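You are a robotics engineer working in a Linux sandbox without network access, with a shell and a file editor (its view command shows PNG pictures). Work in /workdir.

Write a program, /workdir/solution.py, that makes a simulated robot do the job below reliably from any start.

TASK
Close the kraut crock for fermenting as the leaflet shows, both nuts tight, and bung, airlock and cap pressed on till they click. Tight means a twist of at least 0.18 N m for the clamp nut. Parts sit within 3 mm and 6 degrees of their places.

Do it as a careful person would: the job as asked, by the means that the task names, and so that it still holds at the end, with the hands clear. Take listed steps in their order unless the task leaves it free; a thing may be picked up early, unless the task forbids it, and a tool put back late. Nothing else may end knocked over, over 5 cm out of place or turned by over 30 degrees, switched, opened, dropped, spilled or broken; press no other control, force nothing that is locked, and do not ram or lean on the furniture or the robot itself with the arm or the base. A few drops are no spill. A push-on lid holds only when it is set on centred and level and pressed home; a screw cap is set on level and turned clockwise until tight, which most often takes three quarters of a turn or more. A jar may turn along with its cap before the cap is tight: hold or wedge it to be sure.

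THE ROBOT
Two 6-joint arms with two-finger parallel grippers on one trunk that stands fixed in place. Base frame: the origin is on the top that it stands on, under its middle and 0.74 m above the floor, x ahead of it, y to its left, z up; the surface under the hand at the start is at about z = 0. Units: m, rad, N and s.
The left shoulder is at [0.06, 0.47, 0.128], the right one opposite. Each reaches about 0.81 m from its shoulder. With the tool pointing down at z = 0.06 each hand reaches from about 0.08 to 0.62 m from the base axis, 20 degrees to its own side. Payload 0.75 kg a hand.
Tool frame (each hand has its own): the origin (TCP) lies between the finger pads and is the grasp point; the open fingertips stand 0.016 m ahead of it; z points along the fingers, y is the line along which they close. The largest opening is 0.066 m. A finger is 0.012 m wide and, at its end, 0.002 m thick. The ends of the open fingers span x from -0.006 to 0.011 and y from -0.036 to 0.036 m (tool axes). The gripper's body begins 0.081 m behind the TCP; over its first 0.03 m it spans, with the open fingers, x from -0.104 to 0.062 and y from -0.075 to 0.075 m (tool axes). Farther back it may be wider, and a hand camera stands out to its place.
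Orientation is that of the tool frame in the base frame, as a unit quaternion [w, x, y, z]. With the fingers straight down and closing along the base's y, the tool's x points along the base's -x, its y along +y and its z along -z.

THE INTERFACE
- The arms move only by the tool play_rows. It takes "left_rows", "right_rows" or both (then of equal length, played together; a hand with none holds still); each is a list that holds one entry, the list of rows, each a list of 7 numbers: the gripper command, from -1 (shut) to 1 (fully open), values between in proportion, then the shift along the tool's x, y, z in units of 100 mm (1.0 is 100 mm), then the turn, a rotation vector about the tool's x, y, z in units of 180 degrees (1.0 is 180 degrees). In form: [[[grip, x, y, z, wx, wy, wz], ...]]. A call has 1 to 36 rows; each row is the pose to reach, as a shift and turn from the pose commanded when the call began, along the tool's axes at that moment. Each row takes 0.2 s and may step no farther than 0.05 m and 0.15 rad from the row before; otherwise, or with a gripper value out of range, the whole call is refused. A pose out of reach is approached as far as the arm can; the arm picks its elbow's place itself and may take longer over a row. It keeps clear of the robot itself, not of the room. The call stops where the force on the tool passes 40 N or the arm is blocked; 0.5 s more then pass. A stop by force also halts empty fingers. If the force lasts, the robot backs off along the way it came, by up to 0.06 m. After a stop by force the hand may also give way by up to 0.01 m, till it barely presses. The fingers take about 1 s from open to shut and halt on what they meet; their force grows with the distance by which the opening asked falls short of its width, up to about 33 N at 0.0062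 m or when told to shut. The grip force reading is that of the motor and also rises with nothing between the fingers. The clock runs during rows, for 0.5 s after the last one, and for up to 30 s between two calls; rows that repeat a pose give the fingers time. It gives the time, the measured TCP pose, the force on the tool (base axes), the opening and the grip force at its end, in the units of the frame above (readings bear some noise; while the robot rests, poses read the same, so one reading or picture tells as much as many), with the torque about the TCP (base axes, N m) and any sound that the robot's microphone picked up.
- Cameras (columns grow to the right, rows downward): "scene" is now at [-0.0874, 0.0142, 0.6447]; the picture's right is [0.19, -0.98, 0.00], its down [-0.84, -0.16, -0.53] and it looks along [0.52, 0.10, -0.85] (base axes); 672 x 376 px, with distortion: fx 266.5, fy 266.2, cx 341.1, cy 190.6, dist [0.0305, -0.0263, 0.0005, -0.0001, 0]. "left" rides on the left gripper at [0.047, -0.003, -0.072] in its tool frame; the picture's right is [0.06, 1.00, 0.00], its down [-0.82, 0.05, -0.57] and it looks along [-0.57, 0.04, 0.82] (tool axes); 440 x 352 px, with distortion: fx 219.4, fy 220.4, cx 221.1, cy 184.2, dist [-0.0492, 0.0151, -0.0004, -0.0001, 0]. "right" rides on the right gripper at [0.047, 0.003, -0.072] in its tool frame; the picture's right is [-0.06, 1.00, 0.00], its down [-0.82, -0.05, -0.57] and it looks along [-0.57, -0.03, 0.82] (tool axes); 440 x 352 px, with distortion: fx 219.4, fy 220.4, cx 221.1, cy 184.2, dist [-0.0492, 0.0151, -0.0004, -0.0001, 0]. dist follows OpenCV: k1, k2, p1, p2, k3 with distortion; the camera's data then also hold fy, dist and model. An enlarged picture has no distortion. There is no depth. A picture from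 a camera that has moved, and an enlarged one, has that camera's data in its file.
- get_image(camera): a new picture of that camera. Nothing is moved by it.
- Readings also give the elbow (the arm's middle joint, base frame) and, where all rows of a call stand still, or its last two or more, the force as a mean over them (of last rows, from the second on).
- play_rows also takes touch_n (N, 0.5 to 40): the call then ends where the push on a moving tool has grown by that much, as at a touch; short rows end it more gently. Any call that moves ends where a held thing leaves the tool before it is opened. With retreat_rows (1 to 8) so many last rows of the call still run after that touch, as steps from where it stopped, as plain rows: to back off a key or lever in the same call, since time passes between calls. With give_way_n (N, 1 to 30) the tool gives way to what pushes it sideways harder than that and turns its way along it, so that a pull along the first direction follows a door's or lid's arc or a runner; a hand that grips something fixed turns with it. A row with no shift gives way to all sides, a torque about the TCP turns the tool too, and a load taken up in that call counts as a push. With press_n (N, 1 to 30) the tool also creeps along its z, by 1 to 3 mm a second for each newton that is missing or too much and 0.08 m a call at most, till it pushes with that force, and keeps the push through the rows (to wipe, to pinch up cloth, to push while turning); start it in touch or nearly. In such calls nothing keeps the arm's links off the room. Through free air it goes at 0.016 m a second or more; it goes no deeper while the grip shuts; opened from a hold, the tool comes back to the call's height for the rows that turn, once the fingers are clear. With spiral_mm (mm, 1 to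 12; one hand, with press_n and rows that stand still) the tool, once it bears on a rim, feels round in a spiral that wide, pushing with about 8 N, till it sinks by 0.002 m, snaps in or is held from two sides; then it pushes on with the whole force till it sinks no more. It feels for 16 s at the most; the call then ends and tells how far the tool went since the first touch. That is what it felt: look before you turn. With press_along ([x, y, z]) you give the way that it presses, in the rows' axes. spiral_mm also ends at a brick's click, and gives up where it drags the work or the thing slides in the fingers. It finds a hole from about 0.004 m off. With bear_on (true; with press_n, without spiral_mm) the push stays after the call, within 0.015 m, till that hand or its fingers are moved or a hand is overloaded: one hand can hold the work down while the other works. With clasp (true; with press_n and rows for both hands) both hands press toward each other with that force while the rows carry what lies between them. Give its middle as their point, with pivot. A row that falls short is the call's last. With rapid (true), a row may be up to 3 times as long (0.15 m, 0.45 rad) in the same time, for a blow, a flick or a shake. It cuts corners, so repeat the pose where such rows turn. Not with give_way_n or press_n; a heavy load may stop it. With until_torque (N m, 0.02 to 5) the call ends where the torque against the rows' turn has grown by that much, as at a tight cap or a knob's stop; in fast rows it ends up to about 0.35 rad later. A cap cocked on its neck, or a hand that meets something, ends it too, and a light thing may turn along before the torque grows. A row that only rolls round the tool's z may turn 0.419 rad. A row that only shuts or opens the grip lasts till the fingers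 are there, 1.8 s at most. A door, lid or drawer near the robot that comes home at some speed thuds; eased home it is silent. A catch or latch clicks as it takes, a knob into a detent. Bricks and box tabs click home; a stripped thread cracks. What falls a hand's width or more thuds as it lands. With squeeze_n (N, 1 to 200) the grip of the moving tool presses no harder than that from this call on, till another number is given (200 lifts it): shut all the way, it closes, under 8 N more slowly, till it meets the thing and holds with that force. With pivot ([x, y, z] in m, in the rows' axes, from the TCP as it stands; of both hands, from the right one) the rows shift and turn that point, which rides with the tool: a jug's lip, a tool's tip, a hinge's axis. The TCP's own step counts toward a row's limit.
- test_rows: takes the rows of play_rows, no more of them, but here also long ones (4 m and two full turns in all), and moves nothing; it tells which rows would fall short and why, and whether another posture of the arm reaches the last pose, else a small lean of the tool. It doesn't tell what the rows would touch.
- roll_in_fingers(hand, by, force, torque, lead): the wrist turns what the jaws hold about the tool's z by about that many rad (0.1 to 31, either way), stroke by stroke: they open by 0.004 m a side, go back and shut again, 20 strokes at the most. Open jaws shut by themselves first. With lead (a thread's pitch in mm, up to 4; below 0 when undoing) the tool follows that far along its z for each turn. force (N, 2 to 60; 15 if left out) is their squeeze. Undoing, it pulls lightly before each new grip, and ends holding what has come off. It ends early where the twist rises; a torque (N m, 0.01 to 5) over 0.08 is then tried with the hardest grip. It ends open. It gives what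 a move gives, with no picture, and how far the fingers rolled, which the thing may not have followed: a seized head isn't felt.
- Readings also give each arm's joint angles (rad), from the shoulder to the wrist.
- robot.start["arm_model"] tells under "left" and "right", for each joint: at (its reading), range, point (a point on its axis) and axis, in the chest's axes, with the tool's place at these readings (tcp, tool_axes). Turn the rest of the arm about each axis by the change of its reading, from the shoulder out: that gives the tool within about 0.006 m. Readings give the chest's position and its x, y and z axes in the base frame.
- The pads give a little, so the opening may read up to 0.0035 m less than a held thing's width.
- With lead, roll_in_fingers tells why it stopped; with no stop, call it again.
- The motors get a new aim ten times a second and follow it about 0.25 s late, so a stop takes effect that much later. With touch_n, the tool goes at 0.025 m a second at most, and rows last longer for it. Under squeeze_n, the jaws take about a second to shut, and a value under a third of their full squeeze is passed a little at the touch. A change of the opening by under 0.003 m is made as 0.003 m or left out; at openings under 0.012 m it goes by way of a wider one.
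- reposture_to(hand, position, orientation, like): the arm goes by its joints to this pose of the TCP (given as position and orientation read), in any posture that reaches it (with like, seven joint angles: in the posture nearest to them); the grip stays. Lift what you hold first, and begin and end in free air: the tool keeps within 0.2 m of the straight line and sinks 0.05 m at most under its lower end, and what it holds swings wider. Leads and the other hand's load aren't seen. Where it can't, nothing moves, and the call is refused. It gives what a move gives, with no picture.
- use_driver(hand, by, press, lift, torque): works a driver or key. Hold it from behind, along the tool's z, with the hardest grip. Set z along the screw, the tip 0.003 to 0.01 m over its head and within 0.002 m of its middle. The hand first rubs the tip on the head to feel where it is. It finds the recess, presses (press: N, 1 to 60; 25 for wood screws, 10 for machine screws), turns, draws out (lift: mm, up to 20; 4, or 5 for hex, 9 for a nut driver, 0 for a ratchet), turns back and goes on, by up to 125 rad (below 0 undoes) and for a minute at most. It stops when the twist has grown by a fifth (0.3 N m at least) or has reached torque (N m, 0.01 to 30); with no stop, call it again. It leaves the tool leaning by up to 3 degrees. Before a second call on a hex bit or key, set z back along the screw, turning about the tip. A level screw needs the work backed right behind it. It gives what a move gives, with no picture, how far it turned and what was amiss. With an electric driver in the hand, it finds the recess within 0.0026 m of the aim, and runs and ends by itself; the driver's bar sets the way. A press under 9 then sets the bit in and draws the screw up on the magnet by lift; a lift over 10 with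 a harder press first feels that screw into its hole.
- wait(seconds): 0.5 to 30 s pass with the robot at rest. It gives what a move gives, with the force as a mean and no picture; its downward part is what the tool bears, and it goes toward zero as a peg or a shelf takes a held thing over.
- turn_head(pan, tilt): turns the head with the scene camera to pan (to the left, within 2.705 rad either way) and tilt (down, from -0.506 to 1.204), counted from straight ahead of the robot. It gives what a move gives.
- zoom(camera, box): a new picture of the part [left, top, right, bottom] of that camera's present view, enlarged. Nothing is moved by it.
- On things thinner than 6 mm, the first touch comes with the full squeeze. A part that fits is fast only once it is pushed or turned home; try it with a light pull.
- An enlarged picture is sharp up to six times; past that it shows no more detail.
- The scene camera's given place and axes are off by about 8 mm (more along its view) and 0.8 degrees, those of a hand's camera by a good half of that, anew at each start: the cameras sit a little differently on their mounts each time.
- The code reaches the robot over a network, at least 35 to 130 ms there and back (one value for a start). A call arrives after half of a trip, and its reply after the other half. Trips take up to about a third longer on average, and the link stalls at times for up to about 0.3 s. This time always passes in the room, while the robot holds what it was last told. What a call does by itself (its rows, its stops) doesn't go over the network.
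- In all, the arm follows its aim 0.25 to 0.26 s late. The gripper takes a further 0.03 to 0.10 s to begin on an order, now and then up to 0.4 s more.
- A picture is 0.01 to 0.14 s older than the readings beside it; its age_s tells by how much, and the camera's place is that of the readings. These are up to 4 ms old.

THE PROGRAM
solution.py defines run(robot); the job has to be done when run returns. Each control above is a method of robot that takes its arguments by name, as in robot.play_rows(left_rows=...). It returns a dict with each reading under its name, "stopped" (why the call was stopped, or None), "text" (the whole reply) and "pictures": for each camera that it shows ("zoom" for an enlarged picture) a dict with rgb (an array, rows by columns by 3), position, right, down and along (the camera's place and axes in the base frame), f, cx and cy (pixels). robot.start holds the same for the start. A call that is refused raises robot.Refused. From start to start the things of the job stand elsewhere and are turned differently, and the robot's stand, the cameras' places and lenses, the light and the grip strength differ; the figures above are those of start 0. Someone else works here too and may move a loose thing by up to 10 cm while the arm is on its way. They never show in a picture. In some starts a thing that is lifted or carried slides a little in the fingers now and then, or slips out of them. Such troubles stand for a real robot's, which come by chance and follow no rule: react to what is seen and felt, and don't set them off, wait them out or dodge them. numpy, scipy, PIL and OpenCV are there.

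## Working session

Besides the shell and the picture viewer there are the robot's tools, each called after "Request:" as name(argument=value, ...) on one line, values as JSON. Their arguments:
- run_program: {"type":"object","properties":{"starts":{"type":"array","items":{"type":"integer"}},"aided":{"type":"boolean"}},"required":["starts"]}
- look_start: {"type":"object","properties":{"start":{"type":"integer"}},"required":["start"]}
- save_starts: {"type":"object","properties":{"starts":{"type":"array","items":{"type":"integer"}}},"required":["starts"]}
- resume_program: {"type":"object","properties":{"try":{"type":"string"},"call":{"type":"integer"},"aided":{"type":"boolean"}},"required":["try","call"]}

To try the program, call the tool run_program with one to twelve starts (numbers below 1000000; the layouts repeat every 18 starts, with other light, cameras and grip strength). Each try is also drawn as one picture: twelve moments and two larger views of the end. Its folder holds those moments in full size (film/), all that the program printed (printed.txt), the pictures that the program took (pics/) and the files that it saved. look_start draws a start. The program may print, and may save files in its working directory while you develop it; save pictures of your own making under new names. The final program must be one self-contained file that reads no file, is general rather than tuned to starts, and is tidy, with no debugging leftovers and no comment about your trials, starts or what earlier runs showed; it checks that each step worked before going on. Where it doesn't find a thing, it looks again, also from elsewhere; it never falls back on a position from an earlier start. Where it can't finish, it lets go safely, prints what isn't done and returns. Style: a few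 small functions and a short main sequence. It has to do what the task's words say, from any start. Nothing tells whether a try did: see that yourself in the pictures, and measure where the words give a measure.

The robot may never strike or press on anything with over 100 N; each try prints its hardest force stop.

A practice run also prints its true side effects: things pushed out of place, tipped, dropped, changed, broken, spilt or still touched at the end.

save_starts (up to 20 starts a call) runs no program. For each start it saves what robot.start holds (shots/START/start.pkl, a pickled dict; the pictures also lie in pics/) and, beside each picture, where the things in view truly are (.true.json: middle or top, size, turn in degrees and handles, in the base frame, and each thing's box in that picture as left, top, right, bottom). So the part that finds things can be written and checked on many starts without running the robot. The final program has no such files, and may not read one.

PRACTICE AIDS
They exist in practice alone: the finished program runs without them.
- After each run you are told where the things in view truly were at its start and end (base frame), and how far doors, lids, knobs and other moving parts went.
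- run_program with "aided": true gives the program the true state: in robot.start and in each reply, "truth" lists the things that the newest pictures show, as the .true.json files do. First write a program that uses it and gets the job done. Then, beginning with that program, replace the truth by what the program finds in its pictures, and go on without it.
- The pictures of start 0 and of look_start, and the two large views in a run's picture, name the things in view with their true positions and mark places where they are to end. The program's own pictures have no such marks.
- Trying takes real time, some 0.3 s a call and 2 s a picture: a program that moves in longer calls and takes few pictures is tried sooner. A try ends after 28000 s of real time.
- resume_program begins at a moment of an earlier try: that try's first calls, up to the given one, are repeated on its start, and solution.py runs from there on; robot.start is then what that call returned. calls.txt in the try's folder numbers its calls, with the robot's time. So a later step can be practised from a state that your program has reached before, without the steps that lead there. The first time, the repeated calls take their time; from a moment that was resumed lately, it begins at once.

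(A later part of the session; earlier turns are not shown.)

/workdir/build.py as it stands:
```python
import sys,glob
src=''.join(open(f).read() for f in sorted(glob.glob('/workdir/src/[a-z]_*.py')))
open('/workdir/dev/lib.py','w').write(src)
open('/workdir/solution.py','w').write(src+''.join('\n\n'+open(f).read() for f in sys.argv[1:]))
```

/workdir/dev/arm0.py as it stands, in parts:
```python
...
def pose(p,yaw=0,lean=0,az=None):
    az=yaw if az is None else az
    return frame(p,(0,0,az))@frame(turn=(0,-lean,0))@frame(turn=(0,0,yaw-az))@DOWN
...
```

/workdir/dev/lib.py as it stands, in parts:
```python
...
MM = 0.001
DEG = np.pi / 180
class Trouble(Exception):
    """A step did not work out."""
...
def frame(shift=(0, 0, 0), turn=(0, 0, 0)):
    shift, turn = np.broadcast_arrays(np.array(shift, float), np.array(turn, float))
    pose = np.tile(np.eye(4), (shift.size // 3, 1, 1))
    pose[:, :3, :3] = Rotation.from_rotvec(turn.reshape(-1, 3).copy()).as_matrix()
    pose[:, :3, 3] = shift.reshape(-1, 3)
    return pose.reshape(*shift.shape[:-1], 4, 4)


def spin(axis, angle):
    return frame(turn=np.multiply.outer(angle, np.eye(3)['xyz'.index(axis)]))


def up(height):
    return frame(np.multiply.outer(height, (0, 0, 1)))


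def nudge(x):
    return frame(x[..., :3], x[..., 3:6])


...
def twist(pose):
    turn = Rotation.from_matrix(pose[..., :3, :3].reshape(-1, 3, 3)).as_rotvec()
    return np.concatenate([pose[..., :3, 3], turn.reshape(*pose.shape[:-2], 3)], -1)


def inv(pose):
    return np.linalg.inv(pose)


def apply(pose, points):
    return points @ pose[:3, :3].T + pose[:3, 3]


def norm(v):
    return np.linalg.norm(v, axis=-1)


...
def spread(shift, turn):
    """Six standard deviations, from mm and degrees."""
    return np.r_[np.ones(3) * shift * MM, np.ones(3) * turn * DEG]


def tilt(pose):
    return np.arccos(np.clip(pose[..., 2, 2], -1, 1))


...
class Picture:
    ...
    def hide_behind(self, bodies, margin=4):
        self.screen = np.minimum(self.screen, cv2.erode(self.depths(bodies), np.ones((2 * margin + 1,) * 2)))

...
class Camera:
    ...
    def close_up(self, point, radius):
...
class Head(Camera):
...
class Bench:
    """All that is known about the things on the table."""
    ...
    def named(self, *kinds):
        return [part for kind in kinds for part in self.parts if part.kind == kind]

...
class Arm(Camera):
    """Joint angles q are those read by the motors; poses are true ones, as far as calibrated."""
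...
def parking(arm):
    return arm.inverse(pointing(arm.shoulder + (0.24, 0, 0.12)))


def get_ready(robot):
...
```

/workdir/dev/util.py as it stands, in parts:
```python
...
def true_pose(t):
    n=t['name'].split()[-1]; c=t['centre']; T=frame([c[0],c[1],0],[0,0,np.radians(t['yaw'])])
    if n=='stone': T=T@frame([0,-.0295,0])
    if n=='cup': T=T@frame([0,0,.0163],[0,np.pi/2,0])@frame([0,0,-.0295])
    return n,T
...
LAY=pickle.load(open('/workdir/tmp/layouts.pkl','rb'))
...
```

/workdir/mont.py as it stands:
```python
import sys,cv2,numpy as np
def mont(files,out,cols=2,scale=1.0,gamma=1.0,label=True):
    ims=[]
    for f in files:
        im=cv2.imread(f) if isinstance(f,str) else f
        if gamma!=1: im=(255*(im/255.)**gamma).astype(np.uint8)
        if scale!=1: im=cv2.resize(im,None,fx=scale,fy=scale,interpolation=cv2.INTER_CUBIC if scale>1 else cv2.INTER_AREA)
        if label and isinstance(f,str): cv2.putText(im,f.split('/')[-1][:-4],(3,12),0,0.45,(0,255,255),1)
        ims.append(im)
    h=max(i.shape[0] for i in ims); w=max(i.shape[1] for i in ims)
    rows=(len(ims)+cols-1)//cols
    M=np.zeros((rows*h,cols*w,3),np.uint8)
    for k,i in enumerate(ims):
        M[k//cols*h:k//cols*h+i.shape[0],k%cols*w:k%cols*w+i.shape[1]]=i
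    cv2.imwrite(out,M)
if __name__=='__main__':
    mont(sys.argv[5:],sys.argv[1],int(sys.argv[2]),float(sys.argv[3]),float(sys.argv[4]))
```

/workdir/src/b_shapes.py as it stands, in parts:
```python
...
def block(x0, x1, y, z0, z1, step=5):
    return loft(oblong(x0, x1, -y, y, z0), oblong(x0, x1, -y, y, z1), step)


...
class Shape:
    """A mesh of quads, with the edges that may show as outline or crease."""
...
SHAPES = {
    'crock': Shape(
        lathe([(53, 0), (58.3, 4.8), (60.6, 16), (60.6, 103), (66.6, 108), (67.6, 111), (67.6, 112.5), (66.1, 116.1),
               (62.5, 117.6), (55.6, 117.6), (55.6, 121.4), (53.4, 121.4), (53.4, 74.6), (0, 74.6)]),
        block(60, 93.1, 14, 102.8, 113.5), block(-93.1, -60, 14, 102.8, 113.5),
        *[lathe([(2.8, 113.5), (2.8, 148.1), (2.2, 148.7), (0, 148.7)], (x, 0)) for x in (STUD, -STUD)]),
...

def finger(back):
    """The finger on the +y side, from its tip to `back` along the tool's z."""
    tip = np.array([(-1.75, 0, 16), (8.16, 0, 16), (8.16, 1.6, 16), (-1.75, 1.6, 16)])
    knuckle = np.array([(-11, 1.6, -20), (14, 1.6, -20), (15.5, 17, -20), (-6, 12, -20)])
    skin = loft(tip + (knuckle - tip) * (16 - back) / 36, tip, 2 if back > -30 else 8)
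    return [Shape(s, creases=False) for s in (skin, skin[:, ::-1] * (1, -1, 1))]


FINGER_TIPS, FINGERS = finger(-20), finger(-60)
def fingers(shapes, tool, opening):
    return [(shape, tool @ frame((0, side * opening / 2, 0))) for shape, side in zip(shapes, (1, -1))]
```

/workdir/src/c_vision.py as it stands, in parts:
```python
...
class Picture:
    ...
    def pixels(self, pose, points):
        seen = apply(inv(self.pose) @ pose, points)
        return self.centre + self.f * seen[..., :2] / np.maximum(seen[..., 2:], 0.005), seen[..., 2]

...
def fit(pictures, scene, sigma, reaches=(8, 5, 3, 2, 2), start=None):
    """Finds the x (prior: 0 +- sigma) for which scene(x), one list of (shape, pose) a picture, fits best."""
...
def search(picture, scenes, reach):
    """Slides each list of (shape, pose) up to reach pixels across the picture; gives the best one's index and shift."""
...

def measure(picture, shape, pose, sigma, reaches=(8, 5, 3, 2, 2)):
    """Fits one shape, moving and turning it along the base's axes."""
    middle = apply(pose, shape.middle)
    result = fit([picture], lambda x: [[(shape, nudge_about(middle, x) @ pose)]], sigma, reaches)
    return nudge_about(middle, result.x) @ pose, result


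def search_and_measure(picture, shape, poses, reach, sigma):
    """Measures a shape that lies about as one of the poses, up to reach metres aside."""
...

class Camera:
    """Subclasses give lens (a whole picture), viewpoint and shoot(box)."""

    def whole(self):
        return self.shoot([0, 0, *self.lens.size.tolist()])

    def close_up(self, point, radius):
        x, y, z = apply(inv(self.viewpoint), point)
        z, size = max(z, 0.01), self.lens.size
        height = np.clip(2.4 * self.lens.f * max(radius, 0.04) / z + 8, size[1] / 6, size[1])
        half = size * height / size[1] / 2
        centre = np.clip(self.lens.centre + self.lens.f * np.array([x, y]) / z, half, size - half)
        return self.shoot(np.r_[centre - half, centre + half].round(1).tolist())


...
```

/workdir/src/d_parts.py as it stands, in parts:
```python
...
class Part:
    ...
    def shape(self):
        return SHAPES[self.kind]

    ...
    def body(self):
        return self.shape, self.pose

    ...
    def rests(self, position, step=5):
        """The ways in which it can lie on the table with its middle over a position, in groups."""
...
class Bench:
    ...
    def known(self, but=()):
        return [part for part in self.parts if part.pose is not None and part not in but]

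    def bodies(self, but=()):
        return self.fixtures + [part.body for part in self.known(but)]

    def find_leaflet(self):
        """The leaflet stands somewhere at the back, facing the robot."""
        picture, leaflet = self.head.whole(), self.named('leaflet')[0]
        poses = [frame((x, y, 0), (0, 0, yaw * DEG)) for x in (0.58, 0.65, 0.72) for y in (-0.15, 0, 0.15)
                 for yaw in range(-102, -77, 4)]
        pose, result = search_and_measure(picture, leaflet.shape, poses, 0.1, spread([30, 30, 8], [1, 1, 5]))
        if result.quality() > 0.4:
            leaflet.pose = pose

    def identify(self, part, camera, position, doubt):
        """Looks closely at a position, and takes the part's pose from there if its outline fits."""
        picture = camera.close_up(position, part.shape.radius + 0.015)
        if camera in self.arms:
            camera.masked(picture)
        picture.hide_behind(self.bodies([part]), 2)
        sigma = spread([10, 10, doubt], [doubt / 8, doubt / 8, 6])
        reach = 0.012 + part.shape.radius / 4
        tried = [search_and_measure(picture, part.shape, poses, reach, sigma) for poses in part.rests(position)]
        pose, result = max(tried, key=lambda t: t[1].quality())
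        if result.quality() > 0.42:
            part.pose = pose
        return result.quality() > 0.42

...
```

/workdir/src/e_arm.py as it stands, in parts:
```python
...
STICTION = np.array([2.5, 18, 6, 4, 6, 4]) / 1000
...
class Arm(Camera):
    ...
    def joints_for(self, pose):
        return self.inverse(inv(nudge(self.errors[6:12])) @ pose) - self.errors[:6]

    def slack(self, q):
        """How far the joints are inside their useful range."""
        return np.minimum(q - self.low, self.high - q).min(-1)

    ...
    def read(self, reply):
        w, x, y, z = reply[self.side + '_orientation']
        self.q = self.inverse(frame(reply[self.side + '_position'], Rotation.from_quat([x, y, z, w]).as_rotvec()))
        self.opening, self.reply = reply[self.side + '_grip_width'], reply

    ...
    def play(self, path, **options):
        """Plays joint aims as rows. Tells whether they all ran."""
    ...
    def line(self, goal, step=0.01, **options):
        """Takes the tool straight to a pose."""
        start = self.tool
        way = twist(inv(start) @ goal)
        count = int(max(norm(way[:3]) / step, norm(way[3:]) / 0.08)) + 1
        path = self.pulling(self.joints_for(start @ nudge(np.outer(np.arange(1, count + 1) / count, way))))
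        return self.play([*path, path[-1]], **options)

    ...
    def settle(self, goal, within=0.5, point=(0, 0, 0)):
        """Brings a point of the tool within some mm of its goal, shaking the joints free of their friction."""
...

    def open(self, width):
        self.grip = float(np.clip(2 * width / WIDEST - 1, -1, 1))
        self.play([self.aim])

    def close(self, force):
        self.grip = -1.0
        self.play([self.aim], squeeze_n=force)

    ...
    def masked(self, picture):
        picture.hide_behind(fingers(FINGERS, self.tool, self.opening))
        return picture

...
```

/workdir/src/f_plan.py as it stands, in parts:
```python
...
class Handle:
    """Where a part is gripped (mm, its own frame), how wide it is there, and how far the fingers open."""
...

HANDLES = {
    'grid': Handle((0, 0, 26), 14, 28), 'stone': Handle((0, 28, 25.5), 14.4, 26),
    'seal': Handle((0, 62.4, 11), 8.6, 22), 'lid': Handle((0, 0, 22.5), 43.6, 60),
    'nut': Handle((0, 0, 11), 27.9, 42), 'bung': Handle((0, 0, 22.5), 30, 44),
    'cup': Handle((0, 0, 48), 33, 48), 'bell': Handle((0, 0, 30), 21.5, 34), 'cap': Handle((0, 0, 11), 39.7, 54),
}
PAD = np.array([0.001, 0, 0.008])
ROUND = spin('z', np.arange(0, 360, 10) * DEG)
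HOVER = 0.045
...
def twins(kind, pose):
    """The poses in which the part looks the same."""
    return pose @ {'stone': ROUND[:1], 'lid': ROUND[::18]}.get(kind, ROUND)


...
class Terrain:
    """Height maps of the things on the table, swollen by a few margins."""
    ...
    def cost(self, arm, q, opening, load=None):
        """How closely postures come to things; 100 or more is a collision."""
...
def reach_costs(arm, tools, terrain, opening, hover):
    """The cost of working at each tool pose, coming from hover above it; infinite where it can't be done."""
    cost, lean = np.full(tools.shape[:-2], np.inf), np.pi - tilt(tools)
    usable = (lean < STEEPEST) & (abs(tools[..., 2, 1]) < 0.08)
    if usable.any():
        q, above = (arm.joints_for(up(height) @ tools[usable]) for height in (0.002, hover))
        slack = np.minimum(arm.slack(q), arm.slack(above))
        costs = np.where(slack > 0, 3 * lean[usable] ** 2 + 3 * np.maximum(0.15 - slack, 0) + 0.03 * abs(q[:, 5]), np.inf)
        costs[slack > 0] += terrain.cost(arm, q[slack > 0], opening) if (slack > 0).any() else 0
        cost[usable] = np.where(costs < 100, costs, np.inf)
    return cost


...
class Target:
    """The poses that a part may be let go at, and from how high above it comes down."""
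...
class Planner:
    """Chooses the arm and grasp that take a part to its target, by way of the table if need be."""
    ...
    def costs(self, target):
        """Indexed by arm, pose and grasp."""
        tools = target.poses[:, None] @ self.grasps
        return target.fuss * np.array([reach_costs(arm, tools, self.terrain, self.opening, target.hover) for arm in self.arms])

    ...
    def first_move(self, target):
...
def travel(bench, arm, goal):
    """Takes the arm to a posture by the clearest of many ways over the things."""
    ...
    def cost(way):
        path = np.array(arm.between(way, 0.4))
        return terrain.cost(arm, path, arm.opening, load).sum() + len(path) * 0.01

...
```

```bash
cd /workdir && python3 build.py && cat > tmp/p1.py <<'E'
import sys; sys.path.insert(0,'dev')
from util import *
import lib
def mkbench(k):
    arms=[Arm(Fake,s) for s in('left','right')]
    b=Bench(None,arms)
    for t in LAY[k]:
        n,T=true_pose(t)
        p=[p for p in b.named(n) if p.pose is None][0]; p.pose=T
    return b
def seats(b):
    c=b.crock.pose; z=lambda h:up(h*MM)
    st=b.named('stone'); nu=b.named('nut')
    return [(b.named('grid')[0],c@z(74.6),.06),(st[0],c@z(78.4),.057),(st[1],c@z(78.4)@spin('z',np.pi),.057),(b.named('seal')[0],c@z(117.6),.04),(b.named('lid')[0],c@z(124.7),.037),
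      (nu[0],c@frame((.08,0,.145)),.02),(nu[1],c@frame((-.08,0,.145)),.02),(b.named('bung')[0],c@z(137.5),.025),(b.named('cup')[0],c@z(141.5),.03),(b.named('bell')[0],c@z(180),.03),(b.named('cap')[0],c@z(193),.02)]
if __name__=='__main__':
  for k in map(int,sys.argv[1:]):
    b=mkbench(k); out=[]; t0=time.time()
    for part,T,h in seats(b):
        if part.pose is None: continue
        s=part.kind+':'
        tg=Target(twins(part.kind,T),h,2.0)
        for i in range(4):
            try: m=Planner(b,part).first_move(tg)
            except Trouble as e: s+=' FAIL '+str(e); break
            tool=part.pose@m.grasp
            pl=Planner(b,part); c=reach_costs(m.arm,m.target.poses@m.grasp,pl.terrain,pl.opening,m.target.hover)
            P=m.target.poses[c.argmin()]
            s+=' %s%d>%d(%.1f)'%(m.arm.side[0],180-tilt(tool)/DEG+.5,180-tilt(P@m.grasp)/DEG+.5,m.cost)
            part.pose=P
            if m.target is tg: break
        part.pose=T
        out.append(s)
    print(k,'%.0fs'%(time.time()-t0),' | '.join(out),flush=True)
E
python3 tmp/p1.py 0 1
```

```text
0 3s grid: l0>0(0.9) | stone: l0>0(0.6) | stone: l0>0(0.6) | seal: l30>30(3.2) | lid: r0>0(1.8) l10>10(0.3) | nut: l20>20(1.6) | nut: l0>0(0.5) | bung: r0>0(2.4) l10>10(0.9) | cup: FAIL no way to grip the cup where it is or where it goes | bell: l10>10(0.9) | cap: r0>0(2.3) l10>10(0.8)
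1 10s grid: l10>10(1.2) | stone: l0>0(1.1) | stone: l10>10(1.6) | seal: l30>30(3.1) | lid: r30>30(3.9) l10>10(0.3) | nut: l0>0(0.1) | nut: l20>20(1.3) | bung: l10>10(0.9) | cup: r0>0(7.2) l50>40(5.4) | bell: r0>0(3.4) l20>20(1.9) | cap: l20>20(1.6)
```

```bash
cd /workdir && cat > tmp/p2.py <<'E'
import sys; sys.path[:0]=['dev','tmp']
from p1 import *
b=mkbench(0)
for part,T,h in seats(b):
    if part.kind=='cup': break
    part.pose=T
pl=Planner(b,part)
pk=pl.costs(Target(twins('cup',part.pose))); en=pl.costs(Target(twins('cup',T),h))
leans=np.arange(-140,141,5)
print(np.isfinite(pk).sum(),np.isfinite(en).sum())
tools=twins('cup',part.pose)[:,None]@pl.grasps
for a in b.arms:
  for tw in (0,18):
    for g in range(len(leans)):
        t=tools[tw,g]
        if np.pi-tilt(t)<STEEPEST:
            q=a.joints_for(t); print(a.side,tw,leans[g],q.round(2),a.slack(q).round(2),pl.terrain.cost(a,q[None],.048))
# stud distances
for k in range(18):
    b=mkbench(k); c=b.crock.pose
    print(k,c[:2,3].round(2),[[round(norm((apply(c,np.array([x,0,0]))-a.shoulder)[:2]),3) for a in b.arms] for x in(.08,-.08)])
E
python3 tmp/p2.py | awk 'NR<2 || NR%3==0 || /^[0-9]/'
```

```text
0 638
left 0 45 [-1.15  0.91  1.   -0.38  1.92 -0.52] 0.17 [2000.]
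left 0 60 [-1.19  0.72  1.25 -0.27  1.62 -0.51] 0.13 [1000.4]
left 0 75 [-1.24  0.56  1.48 -0.15  1.33 -0.56] 0.08 [1000.]
left 0 90 [-1.31  0.42  1.69  0.    1.03 -0.68] 0.01 [1000.]
left 0 105 [-1.4   0.32  1.88  0.26  0.77 -0.94] -0.08 [100.]
left 0 120 [-1.5   0.28  2.04  0.74  0.6  -1.44] -0.18 [0.]
left 0 135 [-1.6   0.3   2.16  1.35  0.64 -2.09] -0.28 [0.]
left 18 -135 [-1.6   0.3   2.17  1.35  0.64  1.04] -0.28 [1000.]
left 18 -120 [-1.5   0.28  2.04  0.75  0.6   1.69] -0.18 [0.]
left 18 -105 [-1.4   0.32  1.88  0.26  0.77  2.19] -0.08 [0.4]
left 18 -90 [-1.32  0.42  1.69 -0.    1.03  2.45] 0.0 [1000.]
left 18 -75 [-1.24  0.55  1.49 -0.15  1.32  2.58] 0.08 [1000.]
left 18 -60 [-1.19  0.72  1.26 -0.27  1.62  2.63] 0.13 [1000.4]
left 18 -45 [-1.15  0.91  1.01 -0.38  1.91  2.62] 0.17 [2000.]
right 0 45 [1.08 0.69 1.44 0.91 1.09 1.24] 0.24 [1000.]
right 0 60 [1.17 0.65 1.38 0.59 1.06 1.51] 0.15 [1000.]
right 0 75 [1.26 0.67 1.28 0.28 1.13 1.78] 0.06 [1000.]
right 0 90 [ 1.36  0.73  1.14 -0.    1.27  1.99] -0.04 [1000.]
right 0 105 [ 1.45  0.84  0.96 -0.23  1.48  2.11] -0.13 [100.]
right 0 120 [ 1.52  1.    0.72 -0.44  1.72  2.15] -0.2 [0.]
right 0 135 [ 1.58  1.32  0.2  -0.69  2.05  2.02] -0.3 [0.4]
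right 18 -135 [ 1.59  1.32  0.2  -0.69  2.05 -1.12] -0.3 [1000.4]
right 18 -120 [ 1.53  1.01  0.71 -0.44  1.72 -0.99] -0.21 [0.]
right 18 -105 [ 1.45  0.84  0.95 -0.23  1.48 -1.03] -0.13 [0.4]
right 18 -90 [ 1.36  0.73  1.13  0.    1.28 -1.15] -0.04 [1000.]
right 18 -75 [ 1.27  0.67  1.27  0.27  1.13 -1.35] 0.05 [1000.]
right 18 -60 [ 1.17  0.65  1.38  0.59  1.06 -1.62] 0.15 [1000.]
right 18 -45 [ 1.09  0.69  1.44  0.91  1.09 -1.9 ] 0.23 [1000.]
0 [0.3  0.11] [[np.float64(0.485), np.float64(0.552)], [np.float64(0.381), np.float64(0.711)]]
1 [0.46 0.1 ] [[np.float64(0.5), np.float64(0.761)], [np.float64(0.605), np.float64(0.628)]]
2 [0.36 0.05] [[np.float64(0.586), np.float64(0.536)], [np.float64(0.457), np.float64(0.673)]]
3 [0.4  0.07] [[np.float64(0.585), np.float64(0.568)], [np.float64(0.477), np.float64(0.712)]]
4 [0.33 0.05] [[np.float64(0.436), np.float64(0.584)], [np.float64(0.566), np.float64(0.598)]]
5 [ 0.45 -0.03] [[np.float64(0.623), np.float64(0.513)], [np.float64(0.651), np.float64(0.663)]]
6 [0.5  0.11] [[np.float64(0.516), np.float64(0.793)], [np.float64(0.617), np.float64(0.665)]]
7 [0.37 0.15] [[np.float64(0.506), np.float64(0.734)], [np.float64(0.392), np.float64(0.665)]]
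8 [ 0.4  -0.07] [[np.float64(0.712), np.float64(0.468)], [np.float64(0.575), np.float64(0.587)]]
9 [0.38 0.08] [[np.float64(0.567), np.float64(0.559)], [np.float64(0.452), np.float64(0.704)]]
10 [0.41 0.15] [[np.float64(0.393), np.float64(0.747)], [np.float64(0.552), np.float64(0.693)]]
11 [0.36 0.09] [[np.float64(0.553), np.float64(0.566)], [np.float64(0.421), np.float64(0.701)]]
12 [0.41 0.14] [[np.float64(0.553), np.float64(0.733)], [np.float64(0.418), np.float64(0.681)]]
13 [0.4  0.04] [[np.float64(0.609), np.float64(0.549)], [np.float64(0.484), np.float64(0.683)]]
14 [ 0.37 -0.04] [[np.float64(0.617), np.float64(0.598)], [np.float64(0.586), np.float64(0.466)]]
15 [ 0.38 -0.01] [[np.float64(0.644), np.float64(0.489)], [np.float64(0.523), np.float64(0.629)]]
16 [ 0.38 -0.09] [[np.float64(0.714), np.float64(0.429)], [np.float64(0.586), np.float64(0.562)]]
17 [0.32 0.02] [[np.float64(0.592), np.float64(0.483)], [np.float64(0.45), np.float64(0.622)]]
```

```bash
cd /workdir && python3 - <<'E'
import re
p='src/c_vision.py'; s=open(p).read()
a=s.index('def measure(picture'); b=s.index('class Camera:')
s=s[:a]+'''def measure(picture, scenes, basis, reach, sigma):
    """Fits the likeliest list of (shape, pose) as one body that lies up to reach metres aside.

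    It shifts along and turns about the axes of basis. Gives the new poses and the fit's quality.
    """
    uv, distance = picture.pixels(basis, np.eye(4, 3, -1) * MM)
    best, shift = search(picture, scenes, reach * picture.f / distance[0]) if reach else (0, np.zeros(2))
    slopes = (uv[1:] - uv[0]).T / MM * sigma[:3]
    start = np.r_[sigma[:3] * (shift @ inv(slopes @ slopes.T + np.eye(2)) @ slopes), 0, 0, 0]

    def scene(x):
        return [[(shape, basis @ nudge(x) @ inv(basis) @ pose) for shape, pose in scenes[best]]]

    result = fit([picture], scene, sigma, (10, 8, 5, 3, 2, 2) if reach else (5, 3, 2, 2), start)
    return [pose for _, pose in scene(result.x)[0]], result.quality()


def measure_one(picture, shape, poses, reach, sigma, basis=None):
    basis = frame(apply(poses[0], shape.middle)) if basis is None else basis
    (pose,), quality = measure(picture, [[(shape, pose)] for pose in poses], basis, reach, sigma)
    return pose, quality


'''+s[b:]
open(p,'w').write(s)
p='src/d_parts.py'; s=open(p).read()
s=s.replace('''        pose, result = search_and_measure(picture, leaflet.shape, poses, 0.1, spread([30, 30, 8], [1, 1, 5]))
        if result.quality() > 0.4:''','''        pose, quality = measure_one(picture, leaflet.shape, poses, 0.1, spread([60, 60, 8], [1, 1, 5]),
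                                    frame((0.65, 0, 0.13)))
        if quality > 0.4:''')
s=s.replace('''        tried = [search_and_measure(picture, part.shape, poses, reach, sigma) for poses in part.rests(position)]
        pose, result = max(tried, key=lambda t: t[1].quality())
        if result.quality() > 0.42:
            part.pose = pose
        return result.quality() > 0.42''','''        tried = [measure_one(picture, part.shape, poses, reach, sigma) for poses in part.rests(position)]
        pose, quality = max(tried, key=lambda t: t[1])
        if quality > 0.42:
            part.pose = pose
        return quality > 0.42''')
s=s.replace("sigma = spread([10, 10, doubt], [doubt / 8, doubt / 8, 6])","sigma = spread([30, 30, doubt], [doubt / 8, doubt / 8, 6])")
open(p,'w').write(s)
p='src/f_plan.py'; s=open(p).read()
a=s.index('HANDLES = {'); b=s.index('ROUND =')
s=s[:a]+'''HANDLES = {
    'grid': Handle((0, 0, 25), 14, 28), 'stone': Handle((0, 28, 23), 14.4, 26),
    'seal': Handle((0, 62.4, 7), 8.6, 22), 'lid': Handle((0, 0, 19.5), 43.6, 60),
    'nut': Handle((0, 0, 9), 27.9, 42), 'bung': Handle((0, 0, 19.5), 30, 44),
    'cup': Handle((0, 0, 48), 33, 48), 'bell': Handle((0, 0, 26), 21.5, 34), 'cap': Handle((0, 0, 8), 39.7, 54),
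}
PAD = np.array([0.0025, 0, 0.011])
'''+s[b:]
s=s.replace("(abs(tools[..., 2, 1]) < 0.08)","(abs(tools[..., 2, 1]) < 0.36)")
s=s.replace("+ 0.03 * abs(q[:, 5]), np.inf)","+ 0.03 * abs(q[:, 5])\n                         + 6 * tools[usable][:, 2, 1] ** 2, np.inf)")
open(p,'w').write(s)
E
python3 build.py; sed -i 's/(b.named(.seal.)\[0\],c@z(117.6),.04)/(b.named("seal")[0],c@z(121.5),.04)/' tmp/p1.py; (python3 tmp/p1.py 0 2 3 4 5 6 7 8 9 > tmp/o1 & python3 tmp/p1.py 10 11 12 13 14 15 16 17 > tmp/o2; wait; cat tmp/o1 tmp/o2)
```

```text
0 13s grid: l0>0(0.1) | stone: l0>0(0.6) | stone: l0>0(0.6) | seal: l0>0(0.6) | lid: r0>0(1.8) l10>10(0.3) | nut: l20>20(1.6) | nut: l10>10(0.4) | bung: r0>0(2.4) l10>10(0.9) | cup: r25>15(9.3) r50>40(5.4) | bell: l10>10(2.7) l0>0(0.6) | cap: r0>0(2.3) l10>10(0.8)
2 9s grid: l10>10(1.7) | stone: l0>0(0.6) | stone: l0>0(0.7) | seal: l0>0(0.6) | lid: r20>20(1.1) | nut: l20>20(1.2) | nut: l0>0(0.1) | bung: r20>20(1.7) | cup: r10>0(7.3) r50>40(5.4) | bell: FAIL no way to grip the bell where it is or where it goes | cap: r0>0(2.4) l10>10(0.4)
3 11s grid: l0>0(0.1) | stone: l20>20(4.4) l0>0(1.5) | stone: l0>0(0.6) | seal: l0>0(0.6) | lid: r10>10(2.0) l0>0(0.1) | nut: r20>20(2.1) | nut: l0>0(0.2) | bung: r0>0(2.3) l0>0(0.7) | cup: r11>5(7.7) r50>40(5.4) | bell: FAIL no way to grip the bell where it is or where it goes | cap: r0>0(2.2) l10>10(0.6)
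4 8s grid: l0>0(0.1) | stone: l0>0(0.7) | stone: l10>10(3.5) l0>0(1.2) | seal: l0>0(0.6) | lid: r20>20(1.1) | nut: r20>20(1.4) | nut: r20>20(1.3) | bung: r20>20(1.9) | cup: r45>45(6.2) | bell: r20>20(3.3) l0>0(1.0) | cap: r20>20(1.5)
5 9s grid: l0>0(3.5) r20>20(2.0) | stone: l30>30(4.7) | stone: l0>0(4.1) r20>20(2.5) | seal: l20>20(1.7) | lid: r20>20(1.2) | nut: r0>0(0.5) | nut: l30>30(2.9) | bung: r20>20(1.7) | cup: r0>0(7.0) r50>40(5.4) | bell: FAIL no way to grip the bell where it is or where it goes | cap: r20>20(1.6)
6 10s grid: l10>10(1.2) | stone: l0>0(0.8) | stone: l20>20(2.7) | seal: l0>0(0.6) | lid: r10>10(2.0) l10>10(0.3) | nut: l0>0(0.1) | nut: l20>20(2.0) | bung: l10>10(0.9) | cup: r5>5(7.1) l50>40(5.4) | bell: FAIL no way to grip the bell where it is or where it goes | cap: r0>0(2.7) l20>20(1.2)
7 9s grid: l0>0(0.1) | stone: l0>0(0.7) | stone: l0>0(0.7) | seal: l0>0(0.6) | lid: r0>0(2.7) l20>20(1.2) | nut: l10>10(0.7) | nut: l0>0(0.1) | bung: r0>0(2.2) l0>0(0.6) | cup: l51>40(6.1) | bell: r0>0(2.2) l0>0(0.6) | cap: r10>10(1.9) l0>0(0.1)
8 11s grid: r0>0(0.3) | stone: l0>0(2.9) r0>0(1.2) | stone: l0>0(2.4) r0>0(0.7) | seal: l20>20(2.3) | lid: r0>0(0.0) | nut: r0>0(0.1) | nut: r20>20(1.2) | bung: r0>0(0.6) | cup: r25>15(8.8) l50>40(5.4) | bell: FAIL no way to grip the bell where it is or where it goes | cap: r10>10(0.5)
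9 13s grid: l0>0(0.4) | stone: l0>0(0.7) | stone: l0>0(0.7) | seal: l0>0(0.6) | lid: r10>10(2.2) l0>0(0.2) | nut: l10>10(0.6) | nut: l0>0(0.4) | bung: r40>40(5.4) l0>0(0.8) | cup: r11>5(7.5) r50>40(5.4) | bell: r0>0(3.2) l0>0(1.5) | cap: r10>10(2.1) l0>0(0.4)
10 12s grid: l10>10(1.6) | stone: l0>0(0.7) | stone: l0>0(0.7) | seal: l0>0(0.6) | lid: r0>0(1.6) l0>0(0.0) | nut: r0>0(1.7) l0>0(0.1) | nut: l10>10(0.4) | bung: l20>20(2.1) | cup: r18>15(8.3) l50>40(5.4) | bell: r10>10(2.4) l0>0(0.6) | cap: r0>0(1.6) l0>0(0.1)
11 8s grid: l20>20(2.9) | stone: l0>0(0.7) | stone: l0>0(0.7) | seal: l0>0(0.6) | lid: r30>30(2.5) | nut: r20>20(1.8) | nut: l0>0(0.1) | bung: l20>20(2.2) | cup: r40>50(6.0) | bell: r0>0(2.4) l0>0(0.7) | cap: r20>20(2.8) l0>0(0.3)
12 7s grid: l20>20(2.2) | stone: l0>0(0.7) | stone: l0>0(0.7) | seal: l0>0(0.6) | lid: r0>0(2.0) l10>10(0.5) | nut: l20>20(1.6) | nut: l0>0(0.1) | bung: r0>0(2.3) l0>0(0.7) | cup: l40>50(7.0) | bell: l0>0(0.8) | cap: r0>0(1.8) l0>0(0.2)
13 9s grid: l0>0(0.6) | stone: l10>10(1.8) | stone: l0>0(0.7) | seal: l0>0(0.6) | lid: r20>20(2.0) | nut: r30>30(2.9) | cup: r5>5(7.3) l50>40(5.4) | bell: FAIL no way to grip the bell where it is or where it goes | cap: r0>0(2.3) l10>10(0.6)
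14 10s grid: l20>20(2.2) | stone: r20>20(2.5) | stone: l0>0(2.5) r0>0(0.8) | seal: l0>0(0.7) | lid: r0>0(0.2) | nut: r20>20(1.3) | nut: r30>30(3.3) | bung: r10>10(1.3) | cup: r15>15(7.9) l50>40(5.4) | bell: FAIL no way to grip the bell where it is or where it goes | cap: r10>10(0.6)
15 6s grid: l10>10(2.1) | stone: l0>0(3.7) r10>10(2.0) | stone: l10>10(1.9) | seal: l0>0(0.7) | lid: r10>10(0.3) | nut: r0>0(0.2) | nut: r10>10(2.0) l0>0(0.1) | bung: r10>10(1.3) | cup: r46>45(6.4) | bell: FAIL no way to grip the bell where it is or where it goes | cap: r20>20(1.2)
16 9s grid: l40>40(5.2) r0>0(0.2) | stone: r10>10(1.9) | stone: l0>0(2.3) r0>0(0.8) | seal: l0>0(2.2) r0>0(0.7) | lid: r0>0(0.0) | nut: l0>0(1.7) r0>0(0.1) | nut: r10>10(0.7) | bung: r0>0(0.9) | cup: l48>45(6.9) | bell: r30>30(4.2) r0>0(0.7) | cap: r10>10(0.5)
17 6s grid: l10>10(1.5) | stone: l0>0(0.7) | stone: l0>0(0.7) | seal: l0>0(0.6) | lid: r10>10(0.3) | nut: r10>10(0.5) | nut: r30>30(2.6) | bung: r10>10(0.9) | cup: r48>45(7.0) | bell: FAIL no way to grip the bell where it is or where it goes | cap: r10>10(1.1)
```

```bash
cd /workdir && ls runs/002_start0 runs/002_start0/pics runs/003_start0 runs/003_start0/pics | head -80
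```

```text
runs/002_start0:
calls.txt
film
film.png
pics
printed.txt
solution.py

runs/002_start0/pics:
000_left.json
000_left.png
000_right.json
000_right.png
000_scene.json
000_scene.png
003_scene.json
003_scene.png
004_zoom.json
004_zoom.png
005_zoom.json
005_zoom.png
006_zoom.json
006_zoom.png
007_zoom.json
007_zoom.png
008_zoom.json
008_zoom.png

runs/003_start0:
calls.txt
film
film.png
pics
printed.txt
solution.py

runs/003_start0/pics:
000_left.json
000_left.png
000_right.json
000_right.png
000_scene.json
000_scene.png
003_zoom.json
003_zoom.png
004_zoom.json
004_zoom.png
005_zoom.json
005_zoom.png
006_zoom.json
006_zoom.png
007_zoom.json
007_zoom.png
008_zoom.json
008_zoom.png
009_zoom.json
009_zoom.png
010_zoom.json
010_zoom.png
011_zoom.json
011_zoom.png
012_zoom.json
012_zoom.png
013_zoom.json
013_zoom.png
014_zoom.json
014_zoom.png
015_zoom.json
015_zoom.png
```

```bash
cd /workdir && rm -f tmp/a.png; python3 mont.py tmp/a.png 3 0.5 0.8 runs/002_start0/pics/00[4-8]_zoom.png runs/003_start0/pics/00[3-9]_zoom.png; python3 -c "
from PIL import Image; print(Image.open('/workdir/tmp/a.png').size, Image.open('/workdir/runs/002_start0/pics/004_zoom.png').size)"
```

```text
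(1008, 756) (672, 378)
```

View /workdir/tmp/a.png

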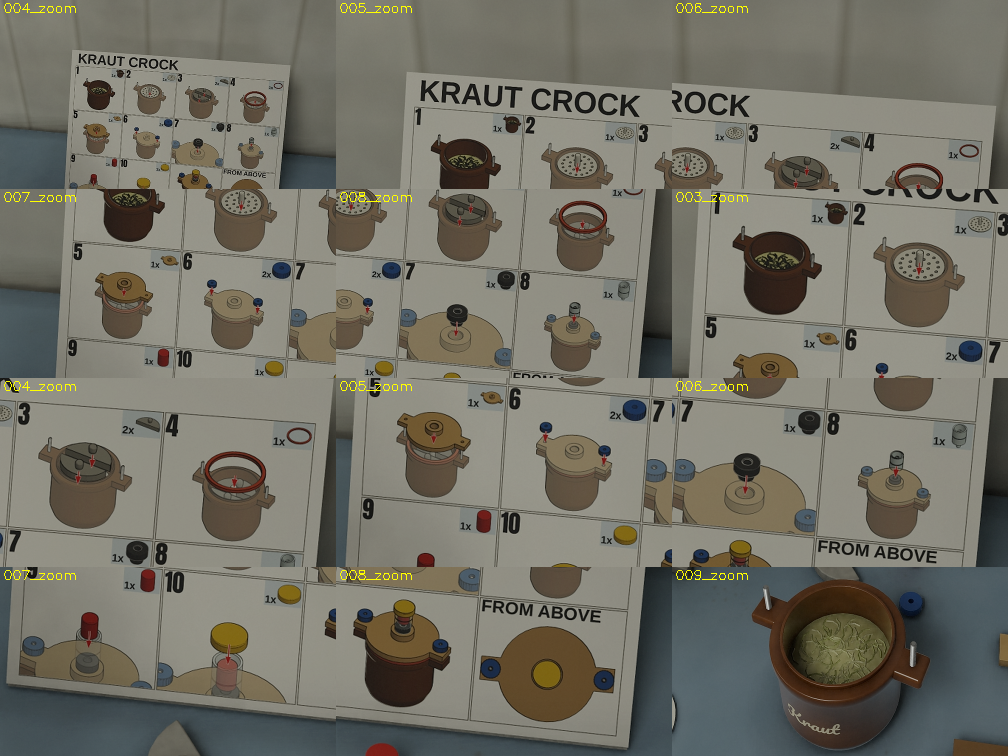

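```bash
cd /workdir && cat > src/g_skills.py <<'E'
# ---------------------------------------------------------------- picking up and putting down

def look(bench, arm, point, radius, but):
    picture = arm.masked(arm.close_up(point, radius))
    picture.hide_behind(bench.bodies(but), 2)
    return picture


def measure_load(arm, picture=None):
    """Measures how the held part sits in the fingers."""
    part = arm.load
    picture = picture or arm.masked(arm.close_up(apply(arm.tool @ part.in_hand, part.shape.middle), part.shape.radius))
    pads = arm.tool @ frame(PAD)
    poses = [pads @ spin('y', angle * DEG) @ inv(pads) @ arm.tool @ part.in_hand for angle in (0, -4, 4, -8, 8)]
    pose, quality = measure_one(picture, part.shape, poses, 0.004, spread([3, 0.5, 2], [1.5, 4, 3]), pads)
    if quality < 0.35:
        raise Trouble(f'the {part.kind} is not seen in the fingers')
    part.in_hand = inv(arm.tool) @ pose


def park(bench, arms):
    for arm in arms:
        if abs(arm.q - parking(arm)).max() > 0.1:
            travel(bench, arm, parking(arm))


def pick(bench, part, move):
    arm, handle = move.arm, HANDLES[part.kind]
    park(bench, [other for other in bench.arms if other is not arm])
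    arm.open(handle.opening * MM)
    travel(bench, arm, arm.joints_for(up(HOVER) @ part.pose @ move.grasp))
    picture = look(bench, arm, part.middle, part.shape.radius + 0.015, [part])
    part.pose, quality = measure_one(picture, part.shape, [part.pose], 0.012, spread([10, 10, 2], [0.5, 0.5, 5]))
    if quality < 0.4:
        part.pose = None
        raise Trouble(f'the {part.kind} is not where it was')
    goal = part.pose @ move.grasp
    arm.line(up(0.025) @ goal)
    arm.line(up(0.003) @ goal)
    arm.settle(goal, 1.0)
    arm.close(handle.force)
    if abs(arm.opening / MM - handle.width + 1.5) > 4:
        raise Trouble(f'missed the {part.kind}')
    aside = apply(inv(arm.tool) @ goal, PAD)[1]
    part.in_hand, part.pose, arm.load = frame((0, -aside, 0)) @ inv(arm.tool) @ part.pose, None, part
    arm.line(up(HOVER) @ arm.tool)
    measure_load(arm)


def carry(bench, arm, target):
    """Takes the held part over the target; gives the index of the pose chosen there."""
    part = arm.load
    tools = target.poses @ inv(part.in_hand)
    costs = reach_costs(arm, tools, Terrain(bench.bodies()), HANDLES[part.kind].opening * MM, target.hover)
    if not np.isfinite(costs).any():
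        raise Trouble(f'the {part.kind} cannot be set down as it is held')
    travel(bench, arm, arm.joints_for(up(target.hover) @ tools[costs.argmin()]))
    return costs.argmin()


def let_go(arm, lift=HOVER):
    part, arm.load = arm.load, None
    part.pose = arm.tool @ part.in_hand
    arm.open(HANDLES[part.kind].opening * MM)
    arm.line(up(lift) @ arm.tool)


def put_down(bench, arm, target):
    part = arm.load
    pose = target.poses[carry(bench, arm, target)]
    measure_load(arm)
    arm.line(up(0.005) @ pose @ inv(part.in_hand))
    arm.settle(up(0.003) @ pose @ inv(part.in_hand), 1.5)
    arm.lower(0.004)
    let_go(arm)
    part.pose = pose


def fetch(bench, part, target):
    """Gets the part into a hand that can take it to the target."""
    for _ in range(4):
        move = Planner(bench, part).first_move(target)
        pick(bench, part, move)
        if move.target is target:
            return move.arm
        put_down(bench, move.arm, move.target)
    raise Trouble(f'no grip found for the {part.kind}')


# ---------------------------------------------------------------- fitting parts

@dataclass
class Seat:
    """A place on another part, and how far above it (mm) the part that goes there first may touch."""
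    on: Part
    offset: np.ndarray
    entry: float

    @property
    def pose(self):
        return self.on.pose @ self.offset


def measure_crock(bench, picture, doubt=2.0, reach=0.012):
    """Measures the crock, with all that is fitted to it, as one body."""
    parts = [part for part in bench.known() if part.fitted or part is bench.crock]
    poses, quality = measure(picture, [[part.body for part in parts]], bench.crock.pose @ up(0.13), reach,
                             spread([10, 10, doubt], [0.5, 0.5, 4]))
    if quality < 0.35:
        raise Trouble('the crock is not where it was')
    for part, pose in zip(parts, poses):
        part.pose = pose


def sight_from_hand(bench, arm, seat):
    """Where the held part is, and the seat's pose, both from one picture of the hand's camera."""
    part = arm.load
    picture = arm.masked(arm.close_up(seat.pose[:3, 3] + (0, 0, seat.entry * MM), 0.06))
    measure_load(arm, picture)
    picture.hide_behind([(part.shape, arm.tool @ part.in_hand)], 3)
    measure_crock(bench, picture)
    return seat.pose


def sight_from_head(bench, arm, seat):
    """The same for a part that hides its seat from the hand's camera."""
    part = arm.load
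    measure_load(arm)
    held = arm.tool @ part.in_hand
    picture = bench.head.close_up(bench.crock.pose[:3, 3] + (0, 0, 0.12), 0.09)
    picture.hide_behind(fingers(FINGERS, arm.tool, arm.opening) + [(HAND, arm.tool)], 8)
    seen, quality = measure_one(picture, part.shape, [held], 0.012, spread([10, 10, 3], [1, 1, 3]))
    if quality < 0.35:
        raise Trouble(f'the {part.kind} is not seen over the crock')
    picture.hide_behind([(part.shape, seen)], 2)
    measure_crock(bench, picture)
    return held @ inv(seen) @ seat.pose


def line_up(bench, part, seat, sight=sight_from_hand):
    """Brings the part to just above where it may first touch. Gives the arm, and the part's pose when seated."""
    target = Target(twins(part.kind, seat.pose), (seat.entry + 14) * MM, fuss=2)
    arm = fetch(bench, part, target)
    twin = inv(seat.pose) @ target.poses[carry(bench, arm, target)]
    for gap, within in ((8, 1.5), (3, 0.4)):
        seated = sight(bench, arm, seat) @ twin
        arm.settle(up((seat.entry + gap) * MM) @ seated @ inv(part.in_hand), within, part.in_hand[:3, 3])
    return arm, seated


def height_over(arm, seated):
    return (inv(seated) @ arm.tool @ arm.load.in_hand)[2, 3]


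def set_in(bench, part, seat, sight=sight_from_hand):
    """Lowers a part onto its seat and lets go."""
    arm, seated = line_up(bench, part, seat, sight)
    arm.lower(min(0.012, height_over(arm, seated)))
    if height_over(arm, seated) > 0.005:
        arm.line(seated @ inv(part.in_hand), step=0.004)
    note('height', height_over(arm, seated) / MM, twist(inv(seated) @ arm.tool @ part.in_hand) / spread(1, 1))
    let_go(arm)
    part.pose, part.fitted = seat.on.pose @ seat.offset, True


E
python3 - <<'E'
p='/workdir/src/e_arm.py'; s=open(p).read()
s=s.replace('''    def open(self, width):''','''    def lower(self, depth):
        """Lets the tool down by the shoulder alone, so that the other joints stay as they were settled."""
        lever = norm((self.tool[:3, 3] - self.shoulder)[:2])
        lifts = self.q[1] + STICTION[1] + np.linspace(-STICTION[1], depth / lever, 3 + int(depth / 0.002))
        self.play([np.r_[self.aim[0], lift, self.aim[2:]] for lift in (*lifts, lifts[-1])])

    def open(self, width):''')
open(p,'w').write(s)
p='/workdir/src/b_shapes.py'; s=open(p).read()
s=s.replace('''

def finger(back):''','''HAND = Shape(block(-30, 30, 75, -110, -70, 16), block(36, 62, 16, -110, -63, 12), block(-115, -30, 28, -135, -82, 16),
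             block(-40, 40, 40, -240, -110, 22))


def finger(back):''')
open(p,'w').write(s)
E
cat > dev/x_dev.py <<'E'
import pickle,time,os,traceback
LOG=[]; CALLS=[0]; MOVES=[]
np.set_printoptions(suppress=True,precision=1,linewidth=200)
def note(*a): print(f'[{CALLS[0]}]',*[round(x,2) if isinstance(x,float) else x for x in a],flush=True)
class Counted:
    def __init__(s,r): s.r=r; s.start=r.start; s.Refused=r.Refused
    def __getattr__(s,n):
        f=getattr(s.r,n)
        def g(**k):
            CALLS[0]+=1; r=f(**k)
            if n not in('zoom','test_rows','get_image'):
                MOVES.append(dict(call=CALLS[0],name=n,opt={a:b for a,b in k.items() if 'rows' not in a},reply={a:b for a,b in r.items() if a!='pictures'}))
                for l in r['text'].split('\n'):
                    if any(w in l.lower() for w in('sound','click','thud','crack','heard')): note('SOUND',l[:150])
                if r.get('stopped'): note('STOP',r['stopped'])
            return r
        return g
def wrap(cls,name,after):
    f=getattr(cls,name)
    def g(*a,**k):
        r=f(*a,**k); after(r,*a,**k); return r
    setattr(cls,name,g)
def _played(r,a,path,**k): MOVES[-1].update(side=a.side,aim=path[-1].copy(),q=a.q.copy(),tool=a.tool,rows=len(path),ok=r)
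wrap(Arm,'play',_played)
_measure=measure; QUIET=[True]
def kind_of(shape): return [k for k,v in SHAPES.items() if v is shape][0]
def measure(picture,scenes,basis,reach,sigma):
    poses,q=_measure(picture,scenes,basis,reach,sigma); kinds=[kind_of(s) for s,_ in scenes[0]]
    if not QUIET[0]:
        LOG.append(dict(call=CALLS[0],kinds=kinds,poses=poses,before=[[p for _,p in s] for s in scenes[:9]],q=q,basis=basis,reach=reach,sigma=sigma,pic=dict(rgb=picture.rgb,f=picture.f,centre=picture.centre,pose=picture.pose,screen=picture.screen.astype(np.float16))))
        note('  see',kinds[0]+('+' if len(kinds)>1 else ''),'%.2f'%q,twist(inv(basis)@poses[0]@inv(scenes[0][0][1])@basis)/spread(1,1))
    return poses,q
def save(bench,start,tag):
    st=dict(start={k:v for k,v in start.items()},calls=CALLS[0],parts=[p.__dict__ for p in bench.parts],head=(bench.head.correction,bench.head.lens.pose,bench.head.lens.f,bench.head.lens.centre,bench.head.lens.size),
        arms=[{k:(bench.parts.index(v) if k=='load' and v else v) for k,v in a.__dict__.items() if k not in('robot','lens','reply')} for a in bench.arms])
    pickle.dump(st,open(f'state_{tag}.pkl','wb')); note('== saved',tag)
def load(robot,path):
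    st=pickle.load(open(path,'rb')); robot.start=st['start']; CALLS[0]=st['calls']
    arms=[Arm(robot,s) for s in('left','right')]; head=Head.__new__(Head); head.robot=robot; head.lens=Picture.__new__(Picture)
    head.correction,head.lens.pose,head.lens.f,head.lens.centre,head.lens.size=st['head']
    b=Bench(head,arms)
    for p,d in zip(b.parts,st['parts']): p.__dict__.update(d)
    for a,d in zip(arms,st['arms']):
        a.__dict__.update({k:v for k,v in d.items() if k not in('low','high')})
        if a.load is not None: a.load=b.parts[a.load]
    return b
def dev_run(robot,job,state=None):
    robot=Counted(robot)
    try:
        if state: bench=load(robot,state)
        else: bench=get_ready(robot); save(bench,robot.start,'ready')
        QUIET[0]=False
        job(bench,lambda tag:save(bench,robot.start,tag))
    except Exception as e: note('EXC',traceback.format_exc()[-700:] if not isinstance(e,Trouble) else e)
    pickle.dump(dict(log=LOG,moves=MOVES),open('log.pkl','wb'))
E
cat > dev/x_job.py <<'E'
def job(bench,save):
    c=bench.crock; z=lambda h:up(h*MM); st=bench.named('stone')
    for tag,part,seat,sight in [('grid',bench.named('grid')[0],Seat(c,z(74.6),47),sight_from_hand),('stone1',st[0],Seat(c,z(78.4),43),sight_from_hand),
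       ('stone2',st[1],Seat(c,z(78.4)@spin('z',np.pi),43),sight_from_hand),('seal',bench.named('seal')[0],Seat(c,z(120),2),sight_from_hand),('lid',bench.named('lid')[0],Seat(c,z(124.7),24),sight_from_head)]:
        if part.fitted: continue
        set_in(bench,part,seat,sight); save(tag)
def run(robot): dev_run(robot,job)
E
python3 build.py dev/x_dev.py dev/x_job.py && python3 -c "import solution"
```

```text
(no output)
```

Request:
run_program(starts=[0])

```text
start 0: the program ran to its end; ended at 159 s after 103 calls; force stops 0; side effects: kc weight is still touched; picture: runs/014_start0/film.png
truly, at the start (base frame, m): kraut crock middle [0.299, 0.114, 0.075], turned -105.0 degrees; pressing grid middle [0.235, 0.333, 0.019], turned 171.0 degrees; weight stone middle [0.457, 0.386, 0.016], turned -103.0 degrees; weight stone middle [0.472, 0.165, 0.016], turned 37.0 degrees; rubber seal middle [0.405, 0.564, 0.004], turned 166.0 degrees; crock lid middle [0.376, -0.151, 0.013], turned -91.0 degrees; airlock bell middle [0.497, 0.054, 0.015], turned -60.0 degrees; clamp nut middle [0.069, 0.177, 0.008], turned -13.0 degrees; clamp nut middle [0.422, 0.051, 0.008], turned 4.0 degrees; rubber bung middle [0.267, -0.229, 0.012], turned -174.0 degrees; airlock cup middle [0.155, 0.061, 0.017], turned -36.0 degrees; dust cap middle [0.149, -0.288, 0.006], turned -39.0 degrees; airlock holder middle [0.235, -0.07, 0.012], turned -90.0 degrees; kraut crock leaflet middle [0.644, 0.1, 0.133], turned -90.0 degrees
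truly, at the end (base frame, m): kraut crock middle [0.299, 0.114, 0.075], turned -105.0 degrees; pressing grid middle [0.299, 0.114, 0.094], turned 154.0 degrees; weight stone middle [0.454, 0.384, 0.055], turned -103.0 degrees; weight stone middle [0.472, 0.165, 0.016], turned 37.0 degrees; rubber seal middle [0.405, 0.564, 0.004], turned 166.0 degrees; crock lid middle [0.376, -0.151, 0.013], turned -91.0 degrees; airlock bell middle [0.497, 0.054, 0.015], turned -60.0 degrees; clamp nut middle [0.069, 0.177, 0.008], turned -13.0 degrees; clamp nut middle [0.422, 0.051, 0.008], turned 4.0 degrees; rubber bung middle [0.267, -0.229, 0.012], turned -174.0 degrees; airlock cup middle [0.155, 0.061, 0.017], turned -36.0 degrees; dust cap middle [0.149, -0.288, 0.006], turned -39.0 degrees; kraut crock leaflet middle [0.644, 0.1, 0.133], turned -90.0 degrees
[60] == saved ready
[64]   see grid 0.93 [ 0.6 -0.1 -0.2 -0.1  0.  -0. ]
[71]   see grid 0.96 [-0.1  0.6 -0.4 -0.3 -0.1 -0.2]
[74]   see grid 0.94 [-0.   0.2  0.1  0.4  0.1 -0.1]
[74]   see crock 0.72 [-0.1 -0.2  0.5 -0.  -0.2 -0. ]
[76]   see grid 0.95 [ 0.   0.   0.   0.1  0.  -0. ]
[76]   see crock 0.74 [-0.1  0.  -0.3  0.   0.  -0.1]
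[83] height 0.55 [ 0.6  0.2  0.5  0.1 -0.2  0. ]
[85] == saved grid
[89]   see stone 0.95 [ 0.8 -0.  -0.5 -0.  -0.   0.3]
[97]   see stone 0.80 [ 0.8  0.3 -0.7 -0.9 -1.2 -0.3]
[103] EXC no clear way for the arm
```

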